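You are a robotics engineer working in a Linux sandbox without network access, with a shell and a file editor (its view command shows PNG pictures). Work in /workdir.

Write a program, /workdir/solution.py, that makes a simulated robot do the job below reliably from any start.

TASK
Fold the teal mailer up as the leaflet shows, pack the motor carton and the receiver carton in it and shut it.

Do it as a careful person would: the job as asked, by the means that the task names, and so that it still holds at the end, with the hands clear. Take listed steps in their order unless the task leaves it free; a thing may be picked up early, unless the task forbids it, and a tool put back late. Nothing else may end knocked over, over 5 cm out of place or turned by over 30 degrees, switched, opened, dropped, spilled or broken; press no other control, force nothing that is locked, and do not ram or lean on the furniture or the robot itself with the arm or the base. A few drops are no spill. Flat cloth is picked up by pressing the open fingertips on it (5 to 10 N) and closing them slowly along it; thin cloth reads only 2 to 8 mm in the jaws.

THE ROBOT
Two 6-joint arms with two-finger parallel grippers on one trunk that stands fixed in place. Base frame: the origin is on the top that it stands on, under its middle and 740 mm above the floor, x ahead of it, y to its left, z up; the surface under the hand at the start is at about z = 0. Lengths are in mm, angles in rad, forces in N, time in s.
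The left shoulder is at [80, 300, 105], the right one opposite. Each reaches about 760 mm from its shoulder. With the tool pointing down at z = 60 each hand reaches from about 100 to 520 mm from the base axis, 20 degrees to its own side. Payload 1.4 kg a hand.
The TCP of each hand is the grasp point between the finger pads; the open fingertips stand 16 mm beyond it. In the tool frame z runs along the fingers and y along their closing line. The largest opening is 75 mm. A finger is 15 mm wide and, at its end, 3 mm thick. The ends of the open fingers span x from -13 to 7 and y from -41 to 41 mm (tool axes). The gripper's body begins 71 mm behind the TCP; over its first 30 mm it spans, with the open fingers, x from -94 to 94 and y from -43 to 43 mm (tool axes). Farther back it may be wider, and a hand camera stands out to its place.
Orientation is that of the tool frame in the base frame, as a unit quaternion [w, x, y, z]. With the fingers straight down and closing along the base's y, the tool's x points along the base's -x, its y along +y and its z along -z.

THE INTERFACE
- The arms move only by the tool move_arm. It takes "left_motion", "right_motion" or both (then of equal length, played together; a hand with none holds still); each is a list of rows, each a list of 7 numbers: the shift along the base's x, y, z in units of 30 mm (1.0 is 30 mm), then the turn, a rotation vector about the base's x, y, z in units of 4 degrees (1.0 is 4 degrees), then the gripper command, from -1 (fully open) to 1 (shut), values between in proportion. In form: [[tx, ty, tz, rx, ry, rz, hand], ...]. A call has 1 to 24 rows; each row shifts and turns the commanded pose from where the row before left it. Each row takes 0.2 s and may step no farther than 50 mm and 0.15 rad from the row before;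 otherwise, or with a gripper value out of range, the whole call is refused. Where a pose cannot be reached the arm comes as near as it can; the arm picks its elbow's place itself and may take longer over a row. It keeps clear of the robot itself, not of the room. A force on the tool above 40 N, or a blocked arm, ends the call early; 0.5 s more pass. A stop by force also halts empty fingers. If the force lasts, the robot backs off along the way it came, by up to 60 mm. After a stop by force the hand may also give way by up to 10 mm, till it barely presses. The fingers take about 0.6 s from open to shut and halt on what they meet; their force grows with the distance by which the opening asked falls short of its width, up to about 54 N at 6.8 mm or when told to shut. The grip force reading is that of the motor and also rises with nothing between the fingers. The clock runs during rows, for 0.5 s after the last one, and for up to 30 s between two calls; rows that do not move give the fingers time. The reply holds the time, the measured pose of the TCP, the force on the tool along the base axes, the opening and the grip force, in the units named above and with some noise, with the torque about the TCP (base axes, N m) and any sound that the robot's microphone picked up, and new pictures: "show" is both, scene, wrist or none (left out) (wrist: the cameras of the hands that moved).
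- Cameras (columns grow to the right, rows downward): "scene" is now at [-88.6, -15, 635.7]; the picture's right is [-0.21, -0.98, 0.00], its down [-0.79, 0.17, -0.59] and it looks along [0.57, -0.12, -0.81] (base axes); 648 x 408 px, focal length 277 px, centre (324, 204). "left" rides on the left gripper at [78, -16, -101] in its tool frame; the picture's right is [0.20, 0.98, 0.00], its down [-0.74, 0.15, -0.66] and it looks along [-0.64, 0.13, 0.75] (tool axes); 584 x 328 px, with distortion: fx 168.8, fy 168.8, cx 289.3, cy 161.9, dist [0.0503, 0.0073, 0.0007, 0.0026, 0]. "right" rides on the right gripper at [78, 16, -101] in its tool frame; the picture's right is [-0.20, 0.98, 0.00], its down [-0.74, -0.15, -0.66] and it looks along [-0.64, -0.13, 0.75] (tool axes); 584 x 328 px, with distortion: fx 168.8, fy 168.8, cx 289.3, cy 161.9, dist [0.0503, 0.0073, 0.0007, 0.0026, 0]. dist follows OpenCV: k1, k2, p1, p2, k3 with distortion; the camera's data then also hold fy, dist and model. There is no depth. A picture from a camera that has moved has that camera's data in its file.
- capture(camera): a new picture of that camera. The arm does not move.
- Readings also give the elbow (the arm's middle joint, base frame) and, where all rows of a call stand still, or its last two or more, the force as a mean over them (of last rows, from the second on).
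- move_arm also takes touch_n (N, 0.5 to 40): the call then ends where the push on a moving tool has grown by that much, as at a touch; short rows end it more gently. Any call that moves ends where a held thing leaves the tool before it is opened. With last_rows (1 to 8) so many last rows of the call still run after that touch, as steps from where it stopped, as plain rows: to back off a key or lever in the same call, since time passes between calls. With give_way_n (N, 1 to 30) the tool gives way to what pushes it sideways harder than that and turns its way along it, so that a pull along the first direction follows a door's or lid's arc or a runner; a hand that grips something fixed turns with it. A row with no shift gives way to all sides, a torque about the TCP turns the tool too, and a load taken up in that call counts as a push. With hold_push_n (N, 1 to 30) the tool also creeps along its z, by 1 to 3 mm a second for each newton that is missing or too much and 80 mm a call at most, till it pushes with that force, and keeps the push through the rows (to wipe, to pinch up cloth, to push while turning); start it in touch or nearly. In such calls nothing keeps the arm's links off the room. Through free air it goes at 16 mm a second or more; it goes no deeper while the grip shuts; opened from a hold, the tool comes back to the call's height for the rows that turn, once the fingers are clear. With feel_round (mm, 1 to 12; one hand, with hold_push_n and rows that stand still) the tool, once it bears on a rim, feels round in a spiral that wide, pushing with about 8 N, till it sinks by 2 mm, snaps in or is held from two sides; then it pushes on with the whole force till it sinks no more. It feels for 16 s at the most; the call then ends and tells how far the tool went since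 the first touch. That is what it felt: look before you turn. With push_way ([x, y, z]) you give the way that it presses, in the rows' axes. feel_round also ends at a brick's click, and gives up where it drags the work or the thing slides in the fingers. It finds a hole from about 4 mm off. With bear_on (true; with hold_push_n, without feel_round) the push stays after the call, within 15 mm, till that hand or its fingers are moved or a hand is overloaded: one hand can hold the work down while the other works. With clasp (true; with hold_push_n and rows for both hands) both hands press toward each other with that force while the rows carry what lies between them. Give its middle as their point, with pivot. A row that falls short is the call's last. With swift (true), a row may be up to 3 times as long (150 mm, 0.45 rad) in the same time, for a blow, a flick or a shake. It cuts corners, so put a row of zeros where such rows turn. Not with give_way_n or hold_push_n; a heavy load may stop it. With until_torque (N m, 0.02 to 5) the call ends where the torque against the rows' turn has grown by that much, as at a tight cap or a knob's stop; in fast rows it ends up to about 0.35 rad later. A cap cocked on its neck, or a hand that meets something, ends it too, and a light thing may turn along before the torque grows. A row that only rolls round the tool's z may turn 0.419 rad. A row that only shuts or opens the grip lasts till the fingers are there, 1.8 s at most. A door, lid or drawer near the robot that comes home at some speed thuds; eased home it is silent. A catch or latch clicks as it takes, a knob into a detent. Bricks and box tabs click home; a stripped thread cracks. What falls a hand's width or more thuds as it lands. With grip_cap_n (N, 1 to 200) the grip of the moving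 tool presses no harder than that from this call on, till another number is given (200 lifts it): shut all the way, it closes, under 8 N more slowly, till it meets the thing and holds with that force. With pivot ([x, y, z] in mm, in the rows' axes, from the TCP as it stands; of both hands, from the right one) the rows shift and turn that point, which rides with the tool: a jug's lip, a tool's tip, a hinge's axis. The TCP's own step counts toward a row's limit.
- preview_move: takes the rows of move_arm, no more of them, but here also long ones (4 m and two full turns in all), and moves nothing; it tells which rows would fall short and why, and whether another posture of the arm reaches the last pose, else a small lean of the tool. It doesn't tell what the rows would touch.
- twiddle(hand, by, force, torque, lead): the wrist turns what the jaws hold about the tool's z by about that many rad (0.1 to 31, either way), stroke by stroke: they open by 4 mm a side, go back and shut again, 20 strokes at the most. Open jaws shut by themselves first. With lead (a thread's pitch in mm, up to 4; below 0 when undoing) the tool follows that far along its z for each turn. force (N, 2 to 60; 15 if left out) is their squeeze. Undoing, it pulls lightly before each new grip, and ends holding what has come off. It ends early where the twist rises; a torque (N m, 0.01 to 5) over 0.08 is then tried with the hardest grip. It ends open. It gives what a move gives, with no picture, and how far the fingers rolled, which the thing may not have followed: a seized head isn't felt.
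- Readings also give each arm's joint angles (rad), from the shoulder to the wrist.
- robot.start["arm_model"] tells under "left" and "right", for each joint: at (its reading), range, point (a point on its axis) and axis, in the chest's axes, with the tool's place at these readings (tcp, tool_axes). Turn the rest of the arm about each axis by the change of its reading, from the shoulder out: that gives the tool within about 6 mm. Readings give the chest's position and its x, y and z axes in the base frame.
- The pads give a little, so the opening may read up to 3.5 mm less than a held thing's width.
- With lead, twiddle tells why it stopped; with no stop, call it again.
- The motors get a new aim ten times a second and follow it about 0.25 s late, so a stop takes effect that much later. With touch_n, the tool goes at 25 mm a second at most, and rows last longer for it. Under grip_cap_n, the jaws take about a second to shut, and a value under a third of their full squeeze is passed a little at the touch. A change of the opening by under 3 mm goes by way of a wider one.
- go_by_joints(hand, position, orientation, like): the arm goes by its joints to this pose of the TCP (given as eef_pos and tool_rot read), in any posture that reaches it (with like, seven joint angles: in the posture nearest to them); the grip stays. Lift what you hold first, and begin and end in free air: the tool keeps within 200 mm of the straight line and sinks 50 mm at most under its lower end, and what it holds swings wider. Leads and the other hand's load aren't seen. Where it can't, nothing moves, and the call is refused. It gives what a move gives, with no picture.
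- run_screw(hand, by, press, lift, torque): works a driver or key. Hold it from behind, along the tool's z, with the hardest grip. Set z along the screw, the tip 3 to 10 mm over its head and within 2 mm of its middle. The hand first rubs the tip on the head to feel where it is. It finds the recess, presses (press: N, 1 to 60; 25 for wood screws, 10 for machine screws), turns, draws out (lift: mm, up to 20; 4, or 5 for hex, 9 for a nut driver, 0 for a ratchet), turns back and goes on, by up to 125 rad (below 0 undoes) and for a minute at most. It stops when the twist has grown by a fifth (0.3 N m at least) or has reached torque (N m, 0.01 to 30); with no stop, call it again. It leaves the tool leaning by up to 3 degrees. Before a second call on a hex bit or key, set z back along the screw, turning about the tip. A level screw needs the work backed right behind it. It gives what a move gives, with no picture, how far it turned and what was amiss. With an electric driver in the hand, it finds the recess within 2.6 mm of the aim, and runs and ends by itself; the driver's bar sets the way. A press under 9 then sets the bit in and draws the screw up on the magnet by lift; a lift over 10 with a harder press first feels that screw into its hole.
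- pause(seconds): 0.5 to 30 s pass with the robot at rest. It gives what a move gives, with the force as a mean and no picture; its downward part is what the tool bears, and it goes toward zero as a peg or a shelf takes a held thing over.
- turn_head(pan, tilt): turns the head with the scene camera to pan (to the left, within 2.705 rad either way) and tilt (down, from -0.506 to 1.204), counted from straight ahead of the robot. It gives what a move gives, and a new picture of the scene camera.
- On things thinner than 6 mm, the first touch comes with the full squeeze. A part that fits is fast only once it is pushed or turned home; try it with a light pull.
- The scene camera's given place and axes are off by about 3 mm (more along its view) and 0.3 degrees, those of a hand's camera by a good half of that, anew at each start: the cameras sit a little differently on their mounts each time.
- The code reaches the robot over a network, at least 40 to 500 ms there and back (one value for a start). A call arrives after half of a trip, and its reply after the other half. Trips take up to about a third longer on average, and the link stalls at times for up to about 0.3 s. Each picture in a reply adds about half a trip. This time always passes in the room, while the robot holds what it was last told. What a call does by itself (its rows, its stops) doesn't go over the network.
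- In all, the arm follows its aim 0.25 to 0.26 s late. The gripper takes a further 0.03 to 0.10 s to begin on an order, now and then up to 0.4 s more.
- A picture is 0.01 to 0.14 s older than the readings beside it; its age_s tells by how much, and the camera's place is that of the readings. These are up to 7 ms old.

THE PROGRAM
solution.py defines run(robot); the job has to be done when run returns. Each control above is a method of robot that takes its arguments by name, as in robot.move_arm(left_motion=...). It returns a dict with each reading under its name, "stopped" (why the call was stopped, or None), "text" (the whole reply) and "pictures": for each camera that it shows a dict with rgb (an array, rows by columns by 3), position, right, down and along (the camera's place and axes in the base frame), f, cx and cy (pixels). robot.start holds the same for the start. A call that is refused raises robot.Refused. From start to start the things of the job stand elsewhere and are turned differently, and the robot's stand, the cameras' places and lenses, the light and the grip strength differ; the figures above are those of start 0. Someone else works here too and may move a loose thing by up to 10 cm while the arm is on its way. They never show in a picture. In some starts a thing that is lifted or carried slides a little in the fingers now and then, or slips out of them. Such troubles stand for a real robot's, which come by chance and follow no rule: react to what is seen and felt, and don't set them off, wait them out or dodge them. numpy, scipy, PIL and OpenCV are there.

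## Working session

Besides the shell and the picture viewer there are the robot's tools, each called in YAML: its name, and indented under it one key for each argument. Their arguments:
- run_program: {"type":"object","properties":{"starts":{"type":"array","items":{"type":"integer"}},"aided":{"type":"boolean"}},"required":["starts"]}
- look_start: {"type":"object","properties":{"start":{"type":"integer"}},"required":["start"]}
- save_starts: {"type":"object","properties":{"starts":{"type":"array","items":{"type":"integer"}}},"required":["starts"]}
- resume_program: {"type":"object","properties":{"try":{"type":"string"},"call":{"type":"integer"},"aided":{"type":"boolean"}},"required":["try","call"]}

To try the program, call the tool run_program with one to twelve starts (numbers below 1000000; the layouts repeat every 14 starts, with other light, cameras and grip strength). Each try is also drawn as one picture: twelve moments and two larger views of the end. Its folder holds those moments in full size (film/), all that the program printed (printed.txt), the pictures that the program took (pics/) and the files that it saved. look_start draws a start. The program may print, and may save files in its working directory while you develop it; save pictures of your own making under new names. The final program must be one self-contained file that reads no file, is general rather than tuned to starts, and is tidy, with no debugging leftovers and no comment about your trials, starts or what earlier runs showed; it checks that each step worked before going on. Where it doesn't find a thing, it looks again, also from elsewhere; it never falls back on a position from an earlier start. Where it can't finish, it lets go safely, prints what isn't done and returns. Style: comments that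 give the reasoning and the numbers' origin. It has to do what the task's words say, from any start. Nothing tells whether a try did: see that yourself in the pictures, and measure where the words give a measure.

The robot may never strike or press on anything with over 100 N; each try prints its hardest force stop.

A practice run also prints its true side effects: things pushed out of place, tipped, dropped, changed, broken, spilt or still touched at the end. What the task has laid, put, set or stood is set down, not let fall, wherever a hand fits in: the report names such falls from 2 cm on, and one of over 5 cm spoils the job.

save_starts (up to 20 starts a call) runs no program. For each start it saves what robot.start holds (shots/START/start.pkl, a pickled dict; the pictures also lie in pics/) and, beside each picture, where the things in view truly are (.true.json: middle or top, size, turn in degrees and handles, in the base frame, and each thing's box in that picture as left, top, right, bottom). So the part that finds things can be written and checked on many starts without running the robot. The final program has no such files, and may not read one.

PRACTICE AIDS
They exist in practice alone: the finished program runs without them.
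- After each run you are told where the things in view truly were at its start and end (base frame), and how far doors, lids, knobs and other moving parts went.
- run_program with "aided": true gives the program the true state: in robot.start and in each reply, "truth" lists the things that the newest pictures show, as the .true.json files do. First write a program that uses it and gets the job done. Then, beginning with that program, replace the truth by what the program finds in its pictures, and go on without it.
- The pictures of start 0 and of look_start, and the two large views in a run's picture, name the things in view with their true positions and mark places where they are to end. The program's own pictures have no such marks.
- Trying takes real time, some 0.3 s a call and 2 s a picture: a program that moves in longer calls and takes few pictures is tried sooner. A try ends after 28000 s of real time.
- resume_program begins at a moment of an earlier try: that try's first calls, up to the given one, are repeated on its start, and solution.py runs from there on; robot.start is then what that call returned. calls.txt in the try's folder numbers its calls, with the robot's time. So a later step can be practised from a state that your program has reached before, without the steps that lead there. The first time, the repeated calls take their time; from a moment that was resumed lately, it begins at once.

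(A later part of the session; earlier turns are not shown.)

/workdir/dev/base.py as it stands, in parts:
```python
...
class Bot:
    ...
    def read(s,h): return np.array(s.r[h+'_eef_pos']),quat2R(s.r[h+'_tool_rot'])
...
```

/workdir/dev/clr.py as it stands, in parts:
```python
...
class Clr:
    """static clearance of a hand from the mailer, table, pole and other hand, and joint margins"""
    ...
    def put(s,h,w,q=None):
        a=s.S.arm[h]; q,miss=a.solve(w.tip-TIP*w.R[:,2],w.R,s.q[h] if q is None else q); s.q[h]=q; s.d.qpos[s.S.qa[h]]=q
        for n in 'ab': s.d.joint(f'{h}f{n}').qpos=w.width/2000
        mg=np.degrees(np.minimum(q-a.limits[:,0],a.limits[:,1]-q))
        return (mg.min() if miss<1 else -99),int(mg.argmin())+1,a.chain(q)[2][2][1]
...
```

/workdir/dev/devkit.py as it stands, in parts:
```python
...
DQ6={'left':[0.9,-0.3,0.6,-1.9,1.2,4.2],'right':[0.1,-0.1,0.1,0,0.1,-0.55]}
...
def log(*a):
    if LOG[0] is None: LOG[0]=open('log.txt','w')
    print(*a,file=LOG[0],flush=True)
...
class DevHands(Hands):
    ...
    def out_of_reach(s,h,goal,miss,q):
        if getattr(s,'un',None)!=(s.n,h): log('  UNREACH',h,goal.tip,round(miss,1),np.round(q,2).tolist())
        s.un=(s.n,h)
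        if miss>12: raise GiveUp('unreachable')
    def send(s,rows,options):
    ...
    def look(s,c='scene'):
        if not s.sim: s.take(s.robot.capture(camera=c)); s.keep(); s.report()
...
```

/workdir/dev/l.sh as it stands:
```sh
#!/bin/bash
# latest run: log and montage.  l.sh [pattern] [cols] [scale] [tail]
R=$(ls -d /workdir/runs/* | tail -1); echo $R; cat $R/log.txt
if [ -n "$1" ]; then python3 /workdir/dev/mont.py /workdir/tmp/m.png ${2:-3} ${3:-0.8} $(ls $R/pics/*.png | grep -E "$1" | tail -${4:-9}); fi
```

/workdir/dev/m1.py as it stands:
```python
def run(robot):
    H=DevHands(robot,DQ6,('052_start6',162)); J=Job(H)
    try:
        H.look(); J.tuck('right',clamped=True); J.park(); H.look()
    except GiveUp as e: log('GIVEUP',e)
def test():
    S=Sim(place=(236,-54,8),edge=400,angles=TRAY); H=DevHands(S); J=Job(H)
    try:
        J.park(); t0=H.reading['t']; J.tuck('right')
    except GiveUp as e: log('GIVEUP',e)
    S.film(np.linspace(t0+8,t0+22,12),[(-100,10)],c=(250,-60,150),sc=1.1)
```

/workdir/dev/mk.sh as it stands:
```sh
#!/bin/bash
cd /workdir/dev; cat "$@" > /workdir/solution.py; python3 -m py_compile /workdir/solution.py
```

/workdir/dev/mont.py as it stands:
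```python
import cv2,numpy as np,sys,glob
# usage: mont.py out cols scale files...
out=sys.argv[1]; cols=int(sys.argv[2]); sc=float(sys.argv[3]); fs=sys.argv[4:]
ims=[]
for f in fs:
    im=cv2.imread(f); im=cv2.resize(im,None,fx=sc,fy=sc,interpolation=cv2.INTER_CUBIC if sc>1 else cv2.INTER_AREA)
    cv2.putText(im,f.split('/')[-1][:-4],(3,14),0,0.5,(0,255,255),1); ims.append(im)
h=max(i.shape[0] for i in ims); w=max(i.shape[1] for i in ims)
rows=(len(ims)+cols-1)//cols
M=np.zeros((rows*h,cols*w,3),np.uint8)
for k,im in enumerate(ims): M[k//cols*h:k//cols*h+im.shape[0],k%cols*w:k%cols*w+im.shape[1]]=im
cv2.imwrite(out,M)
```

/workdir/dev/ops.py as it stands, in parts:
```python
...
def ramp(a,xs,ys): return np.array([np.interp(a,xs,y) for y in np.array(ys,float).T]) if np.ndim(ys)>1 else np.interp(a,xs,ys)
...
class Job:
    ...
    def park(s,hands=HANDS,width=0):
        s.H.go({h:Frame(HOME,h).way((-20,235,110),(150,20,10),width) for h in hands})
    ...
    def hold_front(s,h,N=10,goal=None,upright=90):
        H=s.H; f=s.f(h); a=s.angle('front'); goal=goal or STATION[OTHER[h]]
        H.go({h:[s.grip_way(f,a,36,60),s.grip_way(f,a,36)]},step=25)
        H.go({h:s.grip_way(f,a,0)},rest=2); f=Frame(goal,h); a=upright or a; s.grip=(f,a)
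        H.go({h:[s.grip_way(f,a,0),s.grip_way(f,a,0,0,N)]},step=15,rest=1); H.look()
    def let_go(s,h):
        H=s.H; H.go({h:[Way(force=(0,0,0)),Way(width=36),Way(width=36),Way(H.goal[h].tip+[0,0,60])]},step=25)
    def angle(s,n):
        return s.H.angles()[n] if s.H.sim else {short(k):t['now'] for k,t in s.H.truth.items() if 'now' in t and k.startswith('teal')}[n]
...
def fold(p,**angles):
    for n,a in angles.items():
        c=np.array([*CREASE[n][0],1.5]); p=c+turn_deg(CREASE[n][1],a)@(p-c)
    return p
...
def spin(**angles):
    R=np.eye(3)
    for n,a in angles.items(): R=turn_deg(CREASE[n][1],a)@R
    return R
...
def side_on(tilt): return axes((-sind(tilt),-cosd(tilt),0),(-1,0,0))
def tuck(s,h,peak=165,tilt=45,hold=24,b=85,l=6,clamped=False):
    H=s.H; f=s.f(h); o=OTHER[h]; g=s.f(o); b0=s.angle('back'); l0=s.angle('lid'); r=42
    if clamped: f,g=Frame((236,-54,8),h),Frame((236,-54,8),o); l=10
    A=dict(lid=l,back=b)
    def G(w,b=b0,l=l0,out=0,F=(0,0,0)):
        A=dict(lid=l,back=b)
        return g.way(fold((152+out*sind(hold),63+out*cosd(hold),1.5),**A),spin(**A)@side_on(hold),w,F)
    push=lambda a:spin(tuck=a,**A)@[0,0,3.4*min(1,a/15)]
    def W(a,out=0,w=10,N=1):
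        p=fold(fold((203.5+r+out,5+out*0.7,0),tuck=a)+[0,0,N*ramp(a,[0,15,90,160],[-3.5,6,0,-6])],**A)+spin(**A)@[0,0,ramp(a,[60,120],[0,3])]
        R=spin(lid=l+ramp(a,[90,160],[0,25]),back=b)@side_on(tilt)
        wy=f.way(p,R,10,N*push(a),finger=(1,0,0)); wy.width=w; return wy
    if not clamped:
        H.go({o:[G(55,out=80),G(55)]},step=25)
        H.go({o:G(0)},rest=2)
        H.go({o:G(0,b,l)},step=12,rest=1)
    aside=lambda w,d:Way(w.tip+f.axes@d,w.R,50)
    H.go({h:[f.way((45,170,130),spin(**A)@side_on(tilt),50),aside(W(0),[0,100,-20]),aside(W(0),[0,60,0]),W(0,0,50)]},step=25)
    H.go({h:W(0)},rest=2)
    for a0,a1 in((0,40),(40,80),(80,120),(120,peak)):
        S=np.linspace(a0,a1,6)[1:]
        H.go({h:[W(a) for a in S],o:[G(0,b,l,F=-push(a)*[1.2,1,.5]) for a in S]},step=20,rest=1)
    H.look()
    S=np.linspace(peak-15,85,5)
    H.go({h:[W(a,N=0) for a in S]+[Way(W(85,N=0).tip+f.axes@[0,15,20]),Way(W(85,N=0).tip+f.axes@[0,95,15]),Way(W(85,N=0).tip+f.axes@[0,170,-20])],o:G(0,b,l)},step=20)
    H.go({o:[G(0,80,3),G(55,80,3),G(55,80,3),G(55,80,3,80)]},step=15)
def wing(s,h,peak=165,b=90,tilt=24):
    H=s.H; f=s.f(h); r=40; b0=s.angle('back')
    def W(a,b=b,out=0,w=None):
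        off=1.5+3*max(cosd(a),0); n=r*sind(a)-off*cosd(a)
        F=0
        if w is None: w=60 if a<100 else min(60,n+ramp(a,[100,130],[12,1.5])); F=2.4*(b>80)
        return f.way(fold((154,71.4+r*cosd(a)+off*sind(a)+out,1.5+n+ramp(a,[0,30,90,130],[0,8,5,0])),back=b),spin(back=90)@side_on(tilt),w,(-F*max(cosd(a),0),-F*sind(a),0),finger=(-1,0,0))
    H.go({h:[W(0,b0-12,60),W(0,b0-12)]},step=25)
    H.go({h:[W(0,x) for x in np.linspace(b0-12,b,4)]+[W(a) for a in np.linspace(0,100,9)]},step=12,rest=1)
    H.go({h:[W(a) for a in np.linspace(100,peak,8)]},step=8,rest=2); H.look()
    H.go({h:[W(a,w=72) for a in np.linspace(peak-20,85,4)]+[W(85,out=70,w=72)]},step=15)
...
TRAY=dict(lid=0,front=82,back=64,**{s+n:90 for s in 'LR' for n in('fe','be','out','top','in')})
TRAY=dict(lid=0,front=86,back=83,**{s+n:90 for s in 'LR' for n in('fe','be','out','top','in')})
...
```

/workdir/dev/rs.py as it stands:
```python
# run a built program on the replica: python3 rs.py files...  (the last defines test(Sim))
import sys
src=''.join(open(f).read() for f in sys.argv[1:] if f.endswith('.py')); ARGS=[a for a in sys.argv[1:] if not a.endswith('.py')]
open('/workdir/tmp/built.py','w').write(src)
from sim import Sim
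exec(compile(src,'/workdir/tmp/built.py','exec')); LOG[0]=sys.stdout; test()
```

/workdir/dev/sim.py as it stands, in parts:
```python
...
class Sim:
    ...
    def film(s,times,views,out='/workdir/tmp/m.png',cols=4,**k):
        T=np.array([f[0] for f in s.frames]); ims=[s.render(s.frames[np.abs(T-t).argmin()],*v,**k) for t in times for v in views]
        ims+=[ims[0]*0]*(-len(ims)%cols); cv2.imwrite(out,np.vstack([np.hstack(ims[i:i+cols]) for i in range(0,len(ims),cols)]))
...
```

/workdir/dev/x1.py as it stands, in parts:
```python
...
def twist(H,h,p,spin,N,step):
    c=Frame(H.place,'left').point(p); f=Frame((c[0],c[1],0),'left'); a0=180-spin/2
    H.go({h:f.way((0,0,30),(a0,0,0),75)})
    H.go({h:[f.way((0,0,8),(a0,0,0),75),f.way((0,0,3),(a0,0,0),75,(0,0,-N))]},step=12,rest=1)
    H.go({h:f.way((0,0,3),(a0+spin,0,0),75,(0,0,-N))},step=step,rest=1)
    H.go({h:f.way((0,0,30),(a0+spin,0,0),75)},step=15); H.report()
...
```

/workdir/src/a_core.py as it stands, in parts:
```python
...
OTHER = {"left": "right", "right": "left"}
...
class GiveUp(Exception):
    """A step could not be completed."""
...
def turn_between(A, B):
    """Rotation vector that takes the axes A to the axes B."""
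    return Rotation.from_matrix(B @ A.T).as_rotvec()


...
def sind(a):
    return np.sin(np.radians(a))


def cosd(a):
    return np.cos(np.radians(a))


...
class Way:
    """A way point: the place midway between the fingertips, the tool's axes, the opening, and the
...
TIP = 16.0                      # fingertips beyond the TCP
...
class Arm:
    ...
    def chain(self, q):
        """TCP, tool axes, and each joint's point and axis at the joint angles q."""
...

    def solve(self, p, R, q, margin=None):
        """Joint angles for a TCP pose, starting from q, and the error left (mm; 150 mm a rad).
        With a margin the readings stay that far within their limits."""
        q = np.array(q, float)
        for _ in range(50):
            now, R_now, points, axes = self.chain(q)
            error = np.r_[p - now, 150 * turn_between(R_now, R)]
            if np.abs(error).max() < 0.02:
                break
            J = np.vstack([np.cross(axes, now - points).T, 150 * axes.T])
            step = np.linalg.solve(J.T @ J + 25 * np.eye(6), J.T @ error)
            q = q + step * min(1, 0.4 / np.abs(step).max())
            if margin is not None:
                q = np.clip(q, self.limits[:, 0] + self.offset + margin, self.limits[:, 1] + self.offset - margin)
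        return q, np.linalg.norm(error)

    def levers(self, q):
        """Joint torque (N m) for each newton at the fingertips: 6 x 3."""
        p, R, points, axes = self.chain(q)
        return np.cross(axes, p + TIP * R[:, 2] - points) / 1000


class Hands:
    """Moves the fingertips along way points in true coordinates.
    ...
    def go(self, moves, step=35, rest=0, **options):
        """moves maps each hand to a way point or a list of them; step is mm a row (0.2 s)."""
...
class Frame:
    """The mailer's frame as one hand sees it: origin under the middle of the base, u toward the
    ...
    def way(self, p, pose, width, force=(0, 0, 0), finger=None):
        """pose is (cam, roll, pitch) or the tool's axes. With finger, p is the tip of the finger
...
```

```bash
cd /workdir/dev; sed -i 's/def W(a,out=0,w=10,N=1):/def W(a,out=0,w=22,N=1):/; s/wy=f.way(p,R,10,N\*push(a)/wy=f.way(p,R,22,N*push(a)/; s/l0=s.angle(.lid.); r=42/l0=s.angle("lid"); r=45/; s/Way(W(85,N=0).tip+f.axes@\[0,95,15\]),Way(W(85,N=0).tip+f.axes@\[0,170,-20\])/Way(W(85,N=0).tip+f.axes@[0,85,12]),f.way((20,170,130),(140,40,10),0)/' ops.py; python3 rs.py ../src/a_core.py devkit.py ops.py m1.py | tail -22
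```

```text
#3 t6.0 l [ 61.1  62.9 101.9] err [-0.6 -0.1 -1.8] F [-0.   1.   0.7] w 2.6
     [235.8 -54.    8. ] tilt 0  | l_pad/lid:32 l_pad/Lwing:29
#4 t6.9 l [ 51.   62.9 103.4] err [-1.9  0.3 -0.9] F [ 0.3 -0.1  0.1] w 2.6
     [236.4 -53.3   7.8] tilt 0 back=87 lid=3 | l_pad/lid:41 l_pad/Lwing:29
#5 t11.4 r [ 40.1   4.2 200.2] err [-0.5 -1.2 -0.5] F [-0.1  0.8  1. ] w 50.0
     [241.3 -53.    8.3] tilt 0  | l_pad/lid:41 l_pad/Lwing:29
#6 t12.3 r [ 39.8   4.3 200.2] err [-0.4 -1.1 -0.5] F [-0.   0.7  1. ] w 22.0
     [241.6 -53.    8.3] tilt 1  | l_pad/lid:41 l_pad/Lwing:28
#7 t13.8 r [ -0.7   7.8 190.7] err [ 2.1 -0.4  0.2] F [-3.   0.4 -1.9] w 22.2
#7 t13.8 l [ 42.2  61.2 105.7] err [ 4.4 -0.9  1.4] F [0.6 4.6 3.6] w 2.8
     [248.  -49.2   4.9] tilt 1 back=92 lid=4 tuck=34 Lwing=2 | l_pad/lid:48 l_pad/Lwing:28 r_pad/tuck:4 l_f2/Lwing:3
#8 t15.3 r [-10.4   7.6 164.4] err [3.7 0.2 0.3] F [-1.2  0.  -3.1] w 22.1
#8 t15.3 l [ 44.9  60.7 105.6] err [ 2.7 -1.1  1.3] F [-1.   3.6  3.4] w 2.5
     [245.6 -50.5   6.7] tilt 1 tuck=80 | l_pad/lid:45 l_pad/Lwing:27 l_f2/Lwing:2 r_pad/tuck:4
#9 t16.8 r [  0.1   5.7 134.9] err [5.4 0.1 3.3] F [ 1.  -0.3 -3.3] w 22.0
#9 t16.8 l [ 47.5  61.4 104.8] err [ 0.9 -0.6  0.5] F [-2.8  2.1  2.4] w 2.6
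     [243.3 -52.3   8.5] tilt 1 back=90 lid=2 tuck=124 Lwing=-1 | l_pad/lid:42 l_pad/Lwing:28 r_pad/tuck:4
#10 t18.3 r [ 33.3   3.6 113.4] err [ 4.7 -1.4  5.7] F [ 2.9  0.  -1.5] w 21.9
#10 t18.3 l [ 51.2  62.5 103.1] err [-0.4  0.5 -1.2] F [-4.   0.9  1. ] w 2.6
     [240.8 -54.6  10.5] tilt 0 back=88 tuck=175 | l_pad/lid:50 l_pad/Lwing:28 r_pad/tuck:4
  UNREACH right [ 261.8 -181.6  151.1] 5.4 [0.16, -0.01, 1.75, 1.52, 0.88, -1.13]
GIVEUP unreachable
```

```bash
cd /workdir/dev; python3 - <<'E'
s=open('../src/a_core.py').read()
i=s.index('    def solve(self, p, R, q, margin=None):'); j=s.index('    def levers(')
new='''    def solve(self, p, R, q, margin=None):
        """Joint angles for a TCP pose, starting from q, and the error left (mm; 150 mm a rad).
        With a margin the readings stay that far within their limits; where a limit is in the way,
        the fingertips keep their place and the tool leans instead."""
        q = np.array(q, float)
        low, high = (-np.inf, np.inf) if margin is None else self.limits.T + self.offset + [[margin], [-margin]]
        for _ in range(50):
            now, R_now, points, axes = self.chain(q)
            tip = now + TIP * R_now[:, 2]
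            error = np.r_[p + TIP * R[:, 2] - tip, 150 * turn_between(R_now, R)]
            J = np.vstack([np.cross(axes, tip - points).T, 150 * axes.T])
            step = np.linalg.solve(J.T @ J + 25 * np.eye(6), J.T @ error)
            blocked = ((q <= low) & (step < 0)) | ((q >= high) & (step > 0))
            if blocked.any():
                weight = np.array([1, 1, 1, 0.15, 0.15, 0.15])
                J = J * weight[:, None] * ~blocked
                step = np.linalg.solve(J.T @ J + 25 * np.eye(6), J.T @ (error * weight))
            if np.abs(step).max() < 5e-5:
                break
            q = np.clip(q + step * min(1, 0.4 / np.abs(step).max()), low, high)
        return q, np.linalg.norm(error)

'''
open('../src/a_core.py','w').write(s[:i]+new+s[j:])
s=open('devkit.py').read()
s=s.replace("if miss>12: raise GiveUp('unreachable')","if miss>45: raise GiveUp('unreachable')")
open('devkit.py','w').write(s)
E
python3 rs.py ../src/a_core.py devkit.py ops.py m1.py | tail -8;  ./mk.sh ../src/a_core.py devkit.py ops.py m1.py
```

```text
#10 t18.3 l [ 51.2  62.5 103.1] err [-0.4  0.4 -1.2] F [-4.   0.9  1. ] w 2.6
     [240.8 -54.6  10.5] tilt 0 back=88 tuck=175 | l_pad/lid:50 l_pad/Lwing:28 r_pad/tuck:4
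  UNREACH right [ 261.8 -181.6  151.1] 2.7 [0.16, -0.03, 1.76, 1.52, 0.89, -1.11]
#11 t22.8 r [ 13.  170.9 128.9] err [ 0.1  0.4 -1.1] F [-0.1 -0.3 -0.3] w 0
#11 t22.8 l [ 48.8  62.8 103.2] err [ 0.8  0.4 -1.1] F [-0.6  1.6  1.1] w 2.6
     [241.9 -52.8   8.4] tilt 0 tuck=99 | l_pad/lid:49 l_pad/Lwing:29 r_pad/tuck:3
#12 t25.1 l [ 62.4 135.7 136.5] err [0.7 0.1 0.9] F [-0.  -0.6 -0.4] w 55.0
     [243.7 -52.8   8.4] tilt 0 back=83 lid=0 | l_pad/lid:40 l_pad/Lwing:28
```

resume_program:
  try: "052_start6"
  call: 162
  aided: true

```text
start 6: the program ran to its end; ended at 431 s after 12 calls; force stops 0; side effects: none; picture: runs/053_start6/film.png
truly, at the start (base frame, mm): teal mailer middle [261.0, -83.0, 2.0], turned 99.0 degrees; motor carton middle [277.0, -357.0, 10.0], turned -53.0 degrees; teal mailer inside top [257.0, -84.0, 3.0], turned 99.0 degrees; receiver carton middle [250.0, 218.0, 9.0], turned -4.0 degrees; teal mailer left inner wall middle [288.0, -262.0, 2.0], turned to -0.0 degrees (shut 90.0, open 0.0); teal mailer left front ear middle [353.0, -171.0, 2.0], turned to -0.0 degrees (shut 90.0, open 0.0); teal mailer left wall top middle [283.0, -229.0, 2.0], turned to -0.0 degrees (shut 90.0, open 0.0); teal mailer left outer wall middle [278.0, -196.0, 2.0], turned to -0.0 degrees (shut 90.0, open 0.0); teal mailer left back ear middle [199.0, -195.0, 2.0], turned to 0.0 degrees (shut 90.0, open 0.0); teal mailer front wall middle [339.0, -71.0, 2.0], turned to 0.0 degrees (shut 90.0, open 0.0); teal mailer right inner wall middle [233.0, 96.0, 2.0], turned to -0.0 degrees (shut 90.0, open 0.0); teal mailer right front ear middle [322.0, 29.0, 2.0], turned to -0.0 degrees (shut 90.0, open 0.0); teal mailer right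 wall top middle [238.0, 63.0, 2.0], turned to -0.0 degrees (shut 90.0, open 0.0); teal mailer left lid wing middle [120.0, -200.0, 2.0], turned to 0.0 degrees (shut 90.0, open 0.0); teal mailer back wall middle [182.0, -95.0, 2.0], turned to -0.0 degrees (shut 90.0, open 0.0); teal mailer right outer wall middle [243.0, 30.0, 2.0], turned to -0.0 degrees (shut 90.0, open 0.0)
truly, at the end (base frame, mm): teal mailer middle [238.0, -50.0, 2.0], turned -86.0 degrees; motor carton middle [277.0, -357.0, 10.0], turned -53.0 degrees; teal mailer inside top [242.0, -50.0, 3.0], turned -86.0 degrees; receiver carton middle [274.0, 252.0, 9.0], turned -6.0 degrees; teal mailer right lid wing middle [291.0, -141.0, 110.0], turned to 3.0 degrees (shut 90.0, open 0.0); teal mailer right wall top middle [244.0, -130.0, 63.0], turned to 79.8 degrees (shut 90.0, open 0.0); teal mailer right front ear middle [215.0, -132.0, 31.0], turned to 89.4 degrees (shut 90.0, open 0.0); teal mailer right outer wall middle [244.0, -134.0, 32.0], turned to 89.6 degrees (shut 90.0, open 0.0); teal mailer right inner wall middle [244.0, -127.0, 34.0], turned to 99.4 degrees (shut 90.0, open 0.0); teal mailer right back ear middle [271.0, -128.0, 30.0], turned to 89.4 degrees (shut 90.0, open 0.0); teal mailer left lid wing middle [277.0, 47.0, 110.0], turned to 1.2 degrees (shut 90.0, open 0.0); teal mailer left wall top middle [232.0, 30.0, 63.0], turned to 80.4 degrees (shut 90.0, open 0.0); teal mailer left outer wall middle [231.0, 33.0, 32.0], turned to 89.6 degrees (shut 90.0, open 0.0); teal mailer left inner wall middle [232.0, 26.0, 34.0], turned to 98.8 degrees (shut 90.0, open 0.0); teal mailer lid middle [285.0, -47.0, 110.0], turned to 0.2 degrees (shut 90.0, open 0.0); teal mailer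 front wall middle [188.0, -54.0, 32.0], turned to 87.4 degrees (shut 90.0, open 0.0)
truly, parts that move: teal mailer left inner wall turns from 90 (shut) to 0 (open) degrees: -0 at the start, -0 to 98.8 on the way, 98.8 at the end; teal mailer left front ear turns from 90 (shut) to 0 (open) degrees: -0 at the start, -0 to -0 on the way, -0 at the end; teal mailer left wall top turns from 90 (shut) to 0 (open) degrees: -0 at the start, -0 to 80.5 on the way, 80.4 at the end; teal mailer left outer wall turns from 90 (shut) to 0 (open) degrees: -0 at the start, -0 to 89.6 on the way, 89.6 at the end; teal mailer left back ear turns from 90 (shut) to 0 (open) degrees: 0 at the start, 0 to 89.4 on the way, 89.4 at the end; teal mailer front wall turns from 90 (shut) to 0 (open) degrees: 0 at the start, 0 to 87.5 on the way, 87.4 at the end; teal mailer right inner wall turns from 90 (shut) to 0 (open) degrees: -0 at the start, -0 to 99.4 on the way, 99.4 at the end; teal mailer right front ear turns from 90 (shut) to 0 (open) degrees: -0 at the start, -0 to 89.4 on the way, 89.4 at the end
```

```bash
cd /workdir/dev; ./l.sh
```

```text
/workdir/runs/053_start6
     [234. -56.   8.] tilt 3 back=85 front=88 Lbe=89 Lin=99 Lout=90 Ltop=80 lid=8 Rfe=89 Rwing=3 Rtop=80 
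#164 t405.8 r [ 38.8   1.4 199.7] err [-0.7 -2.   0. ] F [0.2 1.  1.6] w 50.3
     [233. -56.   8.] tilt 2 Rbe=89 
#165 t407.6 r [ 38.7   1.  200. ] err [-0.8 -2.4  0.3] F [0.2 1.2 1.8] w 22.1
     [233. -56.   8.] tilt 2  
#166 t409.8 r [ 10.    4.8 194.6] err [ 9.3 -3.2  7.6] F [-3.8  0.5 -2.5] w 22.4
#166 t409.8 l [ 48.6  63.5 106.7] err [ 3.8 -0.7  2.6] F [0.5 4.1 3.3] w 2.4
     [236. -51.   3.] tilt 2 back=88 Lwing=6 tuck=12 
#167 t412.1 r [ 24.3   4.7 168.8] err [21.1 -4.9  9.1] F [-3.7  1.  -2.8] w 22.4
#167 t412.1 l [ 50.7  63.7 103. ] err [-7.  -0.7 -1.1] F [0.4 2.3 2.5] w 2.4
     [222. -51.   2.] tilt 0 back=90 Rin=99 tuck=7 
#168 t414.3 r [ 38.9   4.2 147.9] err [21.  -3.7 20.1] F [ 0.1 -2.4 -5.9] w 22.4
#168 t414.3 l [ 49.4  63.5 102.3] err [-14.4  -1.8  -1.8] F [-0.5  1.3  1.8] w 2.4
     [216. -52.   2.] tilt 0 Lwing=4 lid=4 tuck=9 
#169 t417.0 r [ 57.8   5.7 143.5] err [22.9 -1.8 37.4] F [ 5.9 -5.2 -7.5] w 21.8
#169 t417.0 l [ 55.8  62.7 100.7] err [-3.   3.4 -3.4] F [-3.6 -1.5  0. ] w 2.4
     [231. -54.  11.] tilt 10 Lwing=-2 lid=14 tuck=24 
     [231. -54.  11.] tilt 10  
  UNREACH right [ 264.2 -192.3  143.8] 5.6 [0.13, 0.0, 1.76, 1.52, 0.92, -1.03]
#171 t423.2 r [ 39.5 168.3 130.6] err [-1.2 -1.5  0.6] F [0.7 0.6 0.8] w 0.0
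#171 t423.2 l [ 47.8  64.6 103.2] err [-7.2 -0.2 -0.9] F [0.6 1.  0.2] w 2.4
     [227. -53.   4.] tilt 1 Lwing=2 lid=4 tuck=10 
#172 t426.6 l [ 56.  138.1 134.9] err [-0.7  1.4 -0.7] F [ 0.3 -1.7 -0.8] w 54.7
     [238. -50.   4.] tilt 0 lid=0 Rout=90 
  UNREACH right [ 266.6 -226.6  126. ] 13.7 [0.01, 0.09, 1.77, 1.52, 1.01, -0.74]
#173 t429.9 l [ -5.5 266.8 110. ] err [-1.   0.8  0. ] F [-0.1 -0.5 -0.9] w 0.0
#173 t429.9 r [-38.6 200.3 109.4] err [-1.4 -2.6 -0.6] F [0.5 1.4 2.5] w 0.0
     [238. -50.   4.] tilt 0  
```

```bash
cd /workdir/dev; cat > t.py <<'E'
def test():
    C=Clr(); J=Job(None); gn=C.S.gn
    def own(h):
        mujoco.mj_kinematics(C.m,C.d)
        return min((round(mujoco.mj_geomDistance(C.m,C.d,gn.index(h+'_'+a),gn.index(h+'_'+b),.2,None)*1000),a,b) for a in('cam','stalk','rail','m5','m6','l4') for b in('l1','l2'))
    for pl in((240,-50,8),(240,-20,0),(245,10,-10),(245,-20,15),(250,30,0)):
      f=Frame(pl,'right'); print(pl)
      for tilt in(45,60,75):
        out=[]; C.q['right']=C.q0['right']
        for a in(0,30,60,80,100):
            A=dict(tuck=a,back=84)
            m=C.put('right',f.way(fold((203.5+32,15,1.5),**A),spin(**A)@side_on(tilt),3)); out.append(f'{m[0]:.0f}/J{m[1]} {own("right")[0]}')
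        print(' ',tilt,out)
E
python3 rs.py ../src/a_core.py devkit.py ops.py clr.py t.py
```

```text
(240, -50, 8)
  45 ['14/J4 185', '47/J4 180', '29/J3 122', '10/J3 0', '-6/J3 -19']
  60 ['4/J4 164', '38/J4 184', '36/J3 138', '15/J3 79', '-1/J3 6']
  75 ['-8/J4 127', '27/J4 167', '46/J3 135', '25/J3 0', '-3/J4 49']
(240, -20, 0)
  45 ['26/J4 0', '53/J4 169', '32/J3 130', '14/J3 73', '1/J3 14']
  60 ['10/J4 156', '40/J4 173', '42/J3 0', '23/J3 104', '0/J4 52']
  75 ['-6/J4 108', '25/J4 153', '44/J5 140', '26/J5 119', '-4/J4 93']
(245, 10, -10)
  45 ['36/J4 175', '57/J4 165', '37/J3 145', '22/J3 101', '4/J4 62']
  60 ['16/J4 150', '40/J4 167', '47/J5 147', '30/J5 136', '1/J4 100']
  75 ['-5/J4 92', '21/J4 142', '38/J5 144', '18/J5 140', '-10/J4 115']
(245, -20, 15)
  45 ['10/J4 193', '47/J4 186', '32/J3 132', '13/J3 69', '-1/J3 5']
  60 ['-1/J4 161', '38/J4 188', '39/J3 149', '18/J3 86', '3/J4 24']
  75 ['-16/J4 117', '28/J4 187', '48/J3 163', '26/J3 113', '0/J4 62']
(250, 30, 0)
  45 ['30/J4 190', '57/J4 187', '38/J3 148', '22/J3 101', '5/J4 64']
  60 ['9/J4 152', '41/J4 188', '50/J3 172', '32/J3 131', '4/J4 97']
  75 ['-22/J4 72', '-53/J3 63', '-83/J3 87', '-103/J3 113', '-118/J3 131']
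```

```bash
cd /workdir/dev; python3 - <<'E'
s=open('ops.py').read()
i=s.index('def tuck('); j=s.index('def wing(')
new='''def twist(s,h,peak=95,tilt=55,v=15):
    H=s.H; f=s.f(h); b0=s.angle('back'); l0=s.angle('lid')
    def W(a,w,out=0,F=(0,0,0)):
        A=dict(tuck=a,lid=l0,back=b0)
        return f.way(fold((203.5+36+out*sind(tilt),v+out*cosd(tilt),1.5),**A),spin(**A)@side_on(tilt),w,F)
    aside=lambda w,d:Way(w.tip+f.axes@d,w.R,50)
    H.go({h:[aside(W(0,50),[0,150,-50]),aside(W(0,50),[0,90,-10]),aside(W(0,50),[0,50,0]),W(0,50)]},step=25)
    H.go({h:W(0,0)},rest=2)
    for a0,a1 in((0,45),(45,peak)): H.go({h:[W(a,0,F=np.array([1,0,-4])*min(1,a/10)) for a in np.linspace(a0,a1,7)[1:]]},step=20,rest=1)
    H.look()
    H.go({h:[W(a,0,F=(0,0,-2)) for a in np.linspace(peak,50,5)[1:]]+[W(50,0),W(50,30),W(50,30),W(50,30,35)]},step=20)
def tuck(s,h,peak=170,tilt=55,r=46):
    H=s.H; f=s.f(h); b0=s.angle('back'); a0=s.angle('tuck')
    def W(a,out=0,w=None,load=1):
        A=dict(lid=load*ramp(a,[a0,a0+25,115],[0,5,0]),back=b0+load*ramp(a,[a0,a0+15,100,130],[0,89-b0,89-b0,0]))
        off=1.5+3*max(cosd(a),0); n=r*sind(a)-off*cosd(a)
        F=load*3.8*ramp(a,[a0,a0+40],[0,1])
        if w is None: w=60 if a<100 else min(60,n+ramp(a,[100,125],[12,1.5]))
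        return f.way(fold((203.5+r*cosd(a)+off*sind(a)+out,10+out,1.5+n),**A),spin(**A)@side_on(tilt),w,F*np.array([-0.6*max(cosd(a),0),0,-sind(a)]),finger=(-1,0,0))
    H.go({h:[W(a0,25),W(a0-8)]},step=20)
    for b,c in((a0,80),(80,115)): H.go({h:[W(a) for a in np.linspace(b,c,5)]},step=10,rest=1)
    H.go({h:[W(a) for a in np.linspace(115,peak,8)]},step=8,rest=2); H.look()
    H.go({h:[W(a,w=72,load=0) for a in np.linspace(peak-20,85,4)]+[W(85,20,72,0),Way(W(85,20,72,0).tip+f.axes@[0,90,0])]},step=15)
Job.twist=twist
'''
open('ops.py','w').write(s[:i]+new+s[j:])
E
sed -i 's/^MY=1.1/MY=1.3/' sim.py
cat > m1.py <<'E'
def flaps(J):
    J.t0=J.H.reading['t']; J.twist('right'); J.tuck('right'); J.park(); J.H.look()
def run(robot):
    H=DevHands(robot,DQ6,('052_start6',159)); J=Job(H)
    try:
        H.look(); J.hold_front('right',2,(242,-15,0),86); J.let_go('right'); J.park(); flaps(J)
    except GiveUp as e: log('GIVEUP',e)
def test():
    S=Sim(place=(242,-15,0),edge=400,angles=TRAY); H=DevHands(S); J=Job(H)
    try:
        J.park(); flaps(J)
    except GiveUp as e: log('GIVEUP',e)
    S.film(np.linspace(J.t0+5,J.t0+24,12),[(100,10)],c=(250,-20,150),sc=1.0,hide=('left',))
E
python3 rs.py ../src/a_core.py devkit.py ops.py m1.py
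```

```text
#1 t1.8 l [-30.2 230.4 111.2] err [-3.2  0.4  1.2] F [ 0.4 -0.3 -0.6] w 0
#1 t1.8 r [-29.8 240.  111.2] err [-2.8  0.   1.2] F [ 0.3 -0.3 -1. ] w 0
     [242. -15.  -0.] tilt 0 front=84 back=83 Lfe=89 Lbe=89 Lout=90 Ltop=90 Lin=90 Rfe=89 Rbe=89 Rout=90 Rtop=90 Rin=90 | click L:1 click R:1
#2 t5.5 r [ 71.4  12.6 189.4] err [-0.7 -2.4 -1.2] F [0.1 0.9 1.5] w 50.0
     [242. -15.   0.] tilt 0  | 
#3 t6.4 r [ 74.5  14.4 190.6] err [ 1.9 -1.9  0. ] F [-0.1  0.5  1.3] w 0.8
     [241.6 -13.4  -0.2] tilt 1 tuck=2 | r_pad/tuck:66 r_f0/tuck:4 r_f1/tuck:12
#4 t9.3 r [ -9.2  15.8 174.2] err [-3.1  4.6 -9. ] F [ 0.9 -0.3 -3.4] w 1.8
     [293.3 -18.6   2.3] tilt 1 back=92 lid=22 tuck=14 | r_f0/tuck:9 r_f1/tuck:7 r_pad/tuck:97
  ELBOW right 0 2.89
#5 t12.2 r [-152.7   -0.4  137.6] err [ -2.2   4.3 -18.5] F [ 1.9  0.  -0.9] w 0
     [413.9  25.2  23.3] tilt 62 back=88 tuck=4 | r_f0/tuck:23 r_pad/tuck:86 r_f1/tuck:11 r_f2/tuck:9
#6 t15.1 r [-86.7  61.7 206.1] err [ 0.1 -0.2  4. ] F [ 1.1  0.1 -1. ] w 30.0
     [298.7  51.3  36.5] tilt 0 back=83 | r_f0/tuck:27 r_pad/tuck:114 r_f1/tuck:15
  UNREACH right [362.6  45.  216.2] 8.7 [0.74, 0.58, 0.68, 1.52, 1.08, -1.22]
GIVEUP unreachable
```

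```bash
cd /workdir/dev; python3 - <<'E'
s=open('ops.py').read()
i=s.index('def twist('); j=s.index('def wing(')
new='''def tuck(s,h,peak=170,twist=97,tilt=55,hold=24,v=12):
    H=s.H; f=s.f(h); o=OTHER[h]; g=s.f(o); A=dict(lid=s.angle('lid'),back=s.angle('back')); r=46
    def G(w,out=0,F=(0,0,0)): return g.way(fold((158+out*sind(hold),60+out*cosd(hold),1.5),**A),spin(**A)@side_on(hold),w,F)
    def T(a,w,out=0):
        B=dict(tuck=a,**A)
        return f.way(fold((203.5+34+out*sind(tilt),v+out*cosd(tilt),1.5),**B),spin(**B)@side_on(tilt),w)
    aside=lambda w,d:Way(w.tip+f.axes@d,w.R,w.width)
    H.go({o:[G(55,90),G(55)]},step=25)
    H.go({o:G(0)},rest=2)
    H.go({h:[aside(T(0,50),[0,150,-50]),aside(T(0,50),[0,90,-10]),aside(T(0,50),[0,50,0]),T(0,50)]},step=25)
    H.go({h:T(0,0)},rest=2)
    H.go({h:[T(a,0) for a in np.linspace(0,twist,10)[1:]]},step=20,rest=1)
    H.go({h:[T(a,0) for a in np.linspace(twist,48,5)[1:]]+[T(48,30),T(48,30),T(48,30,40)]},step=20)
    a0=s.angle('tuck'); push=lambda a:3.8*ramp(a,[a0,a0+40],[0,1])*np.array([-cosd(a)*(a<90),0,-sind(a)])
    def W(a,out=0,w=None,load=1):
        off=1.5+3*max(cosd(a),0); n=r*sind(a)-off*cosd(a)
        if w is None: w=60 if a<100 else min(60,n+ramp(a,[100,125],[12,1.5]))
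        return f.way(fold((203.5+r*cosd(a)+off*sind(a)+out,v+out,1.5+n+load*ramp(a,[a0,a0+25,100],[0,5,0])),**A),spin(**A)@side_on(tilt),w,load*push(a),finger=(-1,0,0))
    H.go({h:[W(a0,25),W(a0-8)]},step=20)
    for b,c in((a0,80),(80,115)):
        S=np.linspace(b,c,5); H.go({h:[W(a) for a in S],o:[G(0,F=-push(a)*[1,1,0]) for a in S]},step=20,rest=1)
    H.go({h:[W(a) for a in np.linspace(115,peak,8)]},step=8,rest=2); H.look()
    H.go({h:[W(a,w=72,load=0) for a in np.linspace(peak-20,85,4)]+[W(85,20,72,0),aside(W(85,20,72,0),[0,90,0])]},step=15)
    H.go({o:[G(55),G(55),G(55),G(55,90)]},step=25)
'''
open('ops.py','w').write(s[:i]+new+s[j:])
s=open('m1.py').read().replace("J.twist('right'); ","")
open('m1.py','w').write(s)
E
python3 rs.py ../src/a_core.py devkit.py ops.py m1.py
```

```text
#1 t1.8 l [-30.2 230.4 111.2] err [-3.2  0.4  1.2] F [ 0.4 -0.3 -0.6] w 0
#1 t1.8 r [-29.8 240.  111.2] err [-2.8  0.   1.2] F [ 0.3 -0.3 -1. ] w 0
     [242. -15.  -0.] tilt 0 front=84 back=83 Lfe=89 Lbe=89 Lout=90 Ltop=90 Lin=90 Rfe=89 Rbe=89 Rout=90 Rtop=90 Rin=90 | click L:1 click R:1
#2 t5.1 l [ 60.4  59.4 107.9] err [-1.8 -0.6 -1.8] F [0.1 1.2 0.9] w 55.0
     [242. -15.   0.] tilt 0  | 
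#3 t6.0 l [ 61.9  59.3 107.9] err [-0.8 -0.7 -1.8] F [-0.   1.2  0.9] w 2.6
     [241.4 -14.9  -0.1] tilt 0  | l_pad/lid:32 l_pad/Lwing:28
#4 t9.7 r [ 70.4   9.6 187.4] err [-0.7 -2.4 -1.2] F [0.1 0.9 1.5] w 50.0
     [242.8 -15.2   0.1] tilt 0  | l_pad/lid:32 l_pad/Lwing:29
#5 t10.6 r [ 70.9  10.  187.3] err [ 0.6 -1.8 -1.3] F [-0.   0.7  1.7] w 2.0
     [243.5 -15.2   0.1] tilt 0  | l_pad/lid:45 l_pad/Lwing:29 r_pad/tuck:78 r_f0/tuck:0
  ELBOW right 0 2.9
#6 t14.7 r [ 31.4  10.5 155.5] err [0.6 0.1 0.7] F [-0.3 -0.1 -0.1] w 1.9
     [245.  -16.2  -0.7] tilt 0 tuck=95 | l_pad/lid:47 l_pad/Lwing:29 r_pad/tuck:87
#7 t17.6 r [ 22.1  33.9 207.4] err [-0.1 -0.1  2.1] F [ 0.5 -0.3 -0.6] w 30.0
     [243.8 -16.   -0. ] tilt 0 tuck=51 | l_pad/lid:47 l_pad/Lwing:29 r_pad/tuck:75
#8 t19.9 r [ 71.4  10.3 188.1] err [-0.7 -0.7 -2.5] F [0.1 0.6 1.3] w 60.0
     [243.3 -16.   -0. ] tilt 0  | l_pad/lid:41 l_pad/Lwing:29
#9 t21.4 r [ 53.   10.9 165.4] err [ 4.2 -0.1 -1.6] F [-1.1  0.1 -2.2] w 59.9
#9 t21.4 l [ 60.3  59.4 107.8] err [ 0.3 -1.8 -1.9] F [-0.2  2.6  1.2] w 2.5
     [243.3 -15.3  -0.8] tilt 0 tuck=82 | l_pad/lid:48 l_pad/Lwing:28 r_pad/tuck:3
#10 t22.9 r [ 48.9  11.2 140.2] err [2.2 0.1 1. ] F [-0.2 -0.4 -4.1] w 48.0
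#10 t22.9 l [ 61.8  59.4 107.7] err [ 0.7 -1.7 -2. ] F [-0.7  2.7  1.4] w 2.5
     [242.7 -15.6  -0.4] tilt 1 tuck=116 | l_pad/lid:47 l_pad/Lwing:28 r_pad/tuck:4
#11 t25.2 r [ 60.3   9.9 124.7] err [ 2.2 -1.4 14.1] F [ 0.3 -2.5 -6.7] w 11.5
     [242.3 -15.4  -0.3] tilt 2 lid=2 tuck=165 | l_pad/lid:49 l_pad/Lwing:28 r_pad/tuck:6 r_pad/lid:7 l_f0/tuck:1
#12 t28.7 r [ 60.8 122.2 181.8] err [0.3 0.9 0.2] F [-0.1 -0.5 -0.9] w 72.0
     [242.8 -15.7   0. ] tilt 0 lid=-0 tuck=93 | l_pad/lid:41 l_pad/Lwing:29 r_pad/tuck:5
#13 t30.4 l [ 67.1 144.  146.2] err [1.2 1.1 0.2] F [-0.  -1.2 -0.9] w 55.0
     [242.8 -15.7   0. ] tilt 0  | l_pad/lid:27 l_pad/Lwing:24
#14 t32.9 l [-28.2 230.7 109.6] err [-0.5  0.  -0.4] F [0.1 0.1 0.3] w 0
#14 t32.9 r [-28.  239.5 109.6] err [-0.1  0.2 -0.4] F [-0. -0.  0.] w 0
```

```bash
cd /workdir/dev; sed -i 's/twist=97/twist=94/' ops.py; cat > m1.py <<'E'
def flaps(J):
    J.t0=J.H.reading['t']; J.tuck('right'); J.park(); J.H.look()
    J.hold_front('left',10,(245,-10,-12),90); J.wing('right'); J.park(['right']); J.let_go('left'); J.park()
    J.hold_front('right',10,(245,-60,6),90); J.wing('left'); J.park(['left']); J.let_go('right'); J.park(); J.t2=J.H.reading['t']; J.H.look()
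def run(robot):
    H=DevHands(robot,DQ6,('052_start6',159)); J=Job(H)
    try:
        H.look(); J.hold_front('right',2,(245,-10,0),86); J.let_go('right'); J.park(); flaps(J)
    except GiveUp as e: log('GIVEUP',e)
def test():
    S=Sim(place=(242,-15,0),edge=400,angles=TRAY); H=DevHands(S); J=Job(H)
    try:
        J.park(); flaps(J)
    except GiveUp as e: log('GIVEUP',e)
    S.film(np.linspace(J.t0+5,J.t0+24,12),[(100,10)],c=(250,-20,150),sc=1.0,hide=('left',))
E
./mk.sh ../src/a_core.py devkit.py ops.py m1.py
```

```text
(no output)
```

resume_program:
  try: "052_start6"
  call: 159
  aided: true

```text
start 6: the program ran to its end; ended at 494 s after 39 calls; force stops 0; side effects: none; picture: runs/054_start6/film.png
truly, at the start (base frame, mm): teal mailer middle [261.0, -83.0, 2.0], turned 99.0 degrees; motor carton middle [277.0, -357.0, 10.0], turned -53.0 degrees; teal mailer inside top [257.0, -84.0, 3.0], turned 99.0 degrees; receiver carton middle [250.0, 218.0, 9.0], turned -4.0 degrees; teal mailer left inner wall middle [288.0, -262.0, 2.0], turned to -0.0 degrees (shut 90.0, open 0.0); teal mailer left front ear middle [353.0, -171.0, 2.0], turned to -0.0 degrees (shut 90.0, open 0.0); teal mailer left wall top middle [283.0, -229.0, 2.0], turned to -0.0 degrees (shut 90.0, open 0.0); teal mailer left outer wall middle [278.0, -196.0, 2.0], turned to -0.0 degrees (shut 90.0, open 0.0); teal mailer left back ear middle [199.0, -195.0, 2.0], turned to 0.0 degrees (shut 90.0, open 0.0); teal mailer front wall middle [339.0, -71.0, 2.0], turned to 0.0 degrees (shut 90.0, open 0.0); teal mailer right inner wall middle [233.0, 96.0, 2.0], turned to -0.0 degrees (shut 90.0, open 0.0); teal mailer right front ear middle [322.0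, 29.0, 2.0], turned to -0.0 degrees (shut 90.0, open 0.0); teal mailer right wall top middle [238.0, 63.0, 2.0], turned to -0.0 degrees (shut 90.0, open 0.0); teal mailer left lid wing middle [120.0, -200.0, 2.0], turned to 0.0 degrees (shut 90.0, open 0.0); teal mailer back wall middle [182.0, -95.0, 2.0], turned to -0.0 degrees (shut 90.0, open 0.0); teal mailer right outer wall middle [243.0, 30.0, 2.0], turned to -0.0 degrees (shut 90.0, open 0.0)
truly, at the end (base frame, mm): teal mailer middle [266.0, 72.0, 2.0], turned -121.0 degrees; motor carton middle [277.0, -357.0, 10.0], turned -53.0 degrees; teal mailer inside top [270.0, 70.0, 3.0], turned -121.0 degrees; receiver carton middle [274.0, 252.0, 9.0], turned -6.0 degrees; teal mailer right back ear middle [249.0, -11.0, 30.0], turned to 89.4 degrees (shut 90.0, open 0.0); teal mailer right outer wall middle [224.0, 0.0, 32.0], turned to 89.6 degrees (shut 90.0, open 0.0); teal mailer right wall top middle [225.0, 3.0, 63.0], turned to 80.1 degrees (shut 90.0, open 0.0); teal mailer right inner wall middle [227.0, 6.0, 34.0], turned to 99.1 degrees (shut 90.0, open 0.0); teal mailer left wall top middle [307.0, 141.0, 63.0], turned to 80.3 degrees (shut 90.0, open 0.0); teal mailer right front ear middle [201.0, 17.0, 31.0], turned to 89.4 degrees (shut 90.0, open 0.0); teal mailer right lid wing middle [250.0, -2.0, 109.0], turned to 90.2 degrees (shut 90.0, open 0.0); teal mailer front wall middle [224.0, 97.0, 32.0], turned to 89.8 degrees (shut 90.0, open 0.0); teal mailer left inner wall middle [305.0, 138.0, 34.0], turned to 98.9 degrees (shut 90.0, open 0.0); teal mailer left outer wall middle [309.0, 144.0, 32.0], turned to 89.6 degrees (shut 90.0, open 0.0); teal mailer left lid wing middle [354.0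, 129.0, 110.0], turned to -0.2 degrees (shut 90.0, open 0.0); teal mailer tuck flap middle [282.0, 63.0, 155.0], turned to 92.4 degrees (shut 90.0, open 0.0)
truly, parts that move: teal mailer left inner wall turns from 90 (shut) to 0 (open) degrees: -0 at the start, -0 to 98.9 on the way, 98.9 at the end; teal mailer left front ear turns from 90 (shut) to 0 (open) degrees: -0 at the start, -0 to -0 on the way, -0 at the end; teal mailer left wall top turns from 90 (shut) to 0 (open) degrees: -0 at the start, -0 to 80.5 on the way, 80.3 at the end; teal mailer left outer wall turns from 90 (shut) to 0 (open) degrees: -0 at the start, -0 to 89.6 on the way, 89.6 at the end; teal mailer left back ear turns from 90 (shut) to 0 (open) degrees: 0 at the start, 0 to 89.4 on the way, 89.4 at the end; teal mailer front wall turns from 90 (shut) to 0 (open) degrees: 0 at the start, 0 to 90.2 on the way, 89.8 at the end; teal mailer right inner wall turns from 90 (shut) to 0 (open) degrees: -0 at the start, -0 to 99.4 on the way, 99.1 at the end; teal mailer right front ear turns from 90 (shut) to 0 (open) degrees: -0 at the start, -0 to 89.4 on the way, 89.4 at the end
```

```bash
cd /workdir/dev; ./l.sh
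```

```text
/workdir/runs/054_start6
     [236. -54.   8.] tilt 0 front=88 Lbe=89 Lin=99 Lout=90 Ltop=80 Rbe=89 Rfe=89 Rin=99 Rwing=3 Rout=90 Rtop=80 
#161 t396.7 r [-51.7  48.8  34.6] err [-1.2  0.8 -1.9] F [-0.1  0.3  1.7] w 36.0
     [236. -54.   8.] tilt 0 back=83 
#162 t398.5 r [-50.6  49.8  33.1] err [-1.1  1.6 -3.4] F [-0.4  0.4  2.9] w 2.4
     [235. -54.   8.] tilt 0  
#163 t400.7 r [-51.1  48.1  35. ] err [-3.7  2.1 -1.4] F [ 0.6 -0.1 -1.7] w 2.4
     [241. -12.   0.] tilt 1  
#165 t403.8 r [-47.6  47.6  96.3] err [-1.  -0.2 -0.1] F [ 0.3 -0.1 -0.2] w 36.4
     [241. -11.  -1.] tilt 0  
#166 t406.8 l [-30.3 226.1 109.8] err [-0.4  0.5 -0.2] F [-0.1 -0.4 -1. ] w 0.0
#166 t406.8 r [-24.3 242.9 108.4] err [-2.5 -1.6 -1.6] F [0.6 1.3 2.8] w 0.0
#167 t411.1 l [ 61.1  59.4 107.6] err [-1.3 -0.6 -2.1] F [-0.1  1.1  0.4] w 54.7
#168 t413.1 l [ 64.4  57.9 107.3] err [-1.  -1.  -2.4] F [-0.2  1.6  0.7] w 2.4
     [239. -11.   0.] tilt 0  
#169 t417.6 r [ 74.4  11.6 190. ] err [-0.8 -1.7  1.4] F [0.1 0.4 0.4] w 50.3
     [238. -11.   0.] tilt 0  
#170 t419.4 r [ 72.9  11.3 190.3] err [-2.3 -2.   1.7] F [0.4 0.5 0.6] w 2.0
#171 t424.3 r [ 36.2  16.  159.3] err [-1.   2.   2.6] F [ 4.5 -2.9 -0.1] w 2.0
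     [238.  -9.  -1.] tilt 3 Lwing=2 lid=3 tuck=93 
#172 t428.2 r [ 23.9  36.7 206.7] err [-1.   0.3  1.3] F [ 1.3 -0.9 -1.1] w 29.9
     [240. -10.   0.] tilt 2 tuck=48 
#173 t431.2 r [ 76.1  13.  190.7] err [-1.2 -1.3 -1.3] F [0.1 0.7 1. ] w 59.8
     [240. -10.   0.] tilt 2  
#174 t433.4 r [ 59.8  11.2 163. ] err [ 6.9 -1.8 -4. ] F [-1.5  0.9 -0.9] w 59.8
#174 t433.4 l [ 65.5  58.8 107.2] err [ 1.2 -0.3 -2.5] F [-0.1  1.1  0.4] w 2.4
     [239. -10.  -1.] tilt 1 lid=2 tuck=90 
#175 t435.6 r [ 45.9  15.9 131.6] err [-3.7  2.9 -7.6] F [ 0.5  0.6 -0. ] w 47.6
#175 t435.6 l [ 65.3  58.4 107.2] err [ 1.  -0.7 -2.5] F [-0.7  1.7  0.8] w 2.4
     [239. -10.  -1.] tilt 1 tuck=126 
#176 t438.6 r [ 58.3  13.8 115. ] err [-3.2  0.9  4.4] F [ 0.8 -1.3 -2.9] w 12.6
     [238. -10.  -1.] tilt 1 tuck=167 
     [238. -10.  -1.] tilt 1  
#178 t443.5 r [ 58.  122.6 180.4] err [-1.7 -0.4 -1.2] F [0.6 0.5 1.9] w 71.7
     [241. -11.   0.] tilt 0 Lwing=-0 tuck=92 
#179 t446.3 l [ 68.7 140.5 143.4] err [-0.7 -0.5 -2.6] F [0.3 1.2 1.2] w 55.4
     [241. -11.   0.] tilt 0  
#180 t449.6 l [-28.4 225.7 109.2] err [-2.4 -0.3 -0.8] F [0.5 0.6 1.8] w 0.0
#180 t449.6 r [-27.9 243.9 110.8] err [-1.9 -0.1  0.8] F [ 0.2 -0.2 -0.4] w 0.0
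#182 t453.9 l [-50.4  47.6  33.6] err [ 0.2 -0.4 -2.8] F [-0.1  0.4  2.1] w 36.0
#183 t455.8 l [-46.5  48.6  33.3] err [ 0.2 -0.3 -3.1] F [-0.2  0.4  2.3] w 2.4
     [238. -11.   1.] tilt 0  
#184 t458.1 l [-45.6  50.7  32.5] err [ 0.5  1.5 -4. ] F [-0.6  0.3 -7.4] w 2.4
     [243. -10. -11.] tilt 0  
#186 t462.7 r [115.5 111.1  97.3] err [-1.4 -0.3 -2.2] F [-0.2  1.2  0.9] w 59.8
#187 t466.9 r [ 35.6  63.  106.5] err [-0.  -1.4 -0. ] F [-0.3  0.2  1.3] w 51.7
     [241. -10. -13.] tilt 1 front=90 Rwing=108 
  TEXT ['stopped in row 10 (right hand): the held thing left the tool; the commanded pose is now the measured one']
#189 t471.0 r [ 43.3  45.  108.5] err [4.1 1.2 2. ] F [ 0.  -3.5 -1.8] w 13.6
     [247.  -2.  -8.] tilt 1 lid=-1 Rwing=161 tuck=85 
     [247.  -2.  -8.] tilt 1  
#191 t475.1 r [ 33.6 157.3 105.5] err [ 1.2 -0.1 -1. ] F [ 0.1 -0.2 -0.3] w 72.1
     [247.  -1.  -9.] tilt 1 back=91 Rwing=90 
#192 t478.4 r [  7.2 255.1 110. ] err [-0.8  0.2 -0. ] F [-0.  -0.2 -0.9] w 0.0
     [247.  -2.  -9.] tilt 1  
#193 t481.4 l [-11.1  48.   95. ] err [ 0.2  3.3 -1.5] F [-0.4 -0.3  1. ] w 36.4
     [208.   1. -13.] tilt 11 tuck=72 
#194 t484.9 l [-102.5  184.6  109.1] err [-3.7 -1.  -0.9] F [0.3 0.6 2.5] w 0.0
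#194 t484.9 r [ 99.4 240.9 110.4] err [-0.5  0.6  0.4] F [-0.3 -0.4 -1.9] w 0.0
     [226.   5. -25.] tilt 0  
#195 t488.5 r [-44.6 129.7  38.2] err [-1.  -1.2  1.7] F [ 0.2  0.4 -0.9] w 36.0
     [266.  72. -31.] tilt 0 lid=1 Rwing=93 
#196 t490.3 r [-44.  130.2  35.5] err [-0.4 -0.7 -1. ] F [0.3 0.7 1. ] w 0.0
     [266.  72. -31.] tilt 0 Rwing=90 
#197 t493.5 r [ 36.4 209.4  25.1] err [ -3.3  17.6 -11.4] F [ 0.4 -0.1 -2.8] w 0.0
     [266.  72. -31.] tilt 0 tuck=92 
     [266.  72. -31.] tilt 0  
  UNREACH left [366.9 182.2 105.8] 8.8 [0.01, 0.37, 1.56, 1.48, 0.67, -1.61]
GIVEUP unreachable
```

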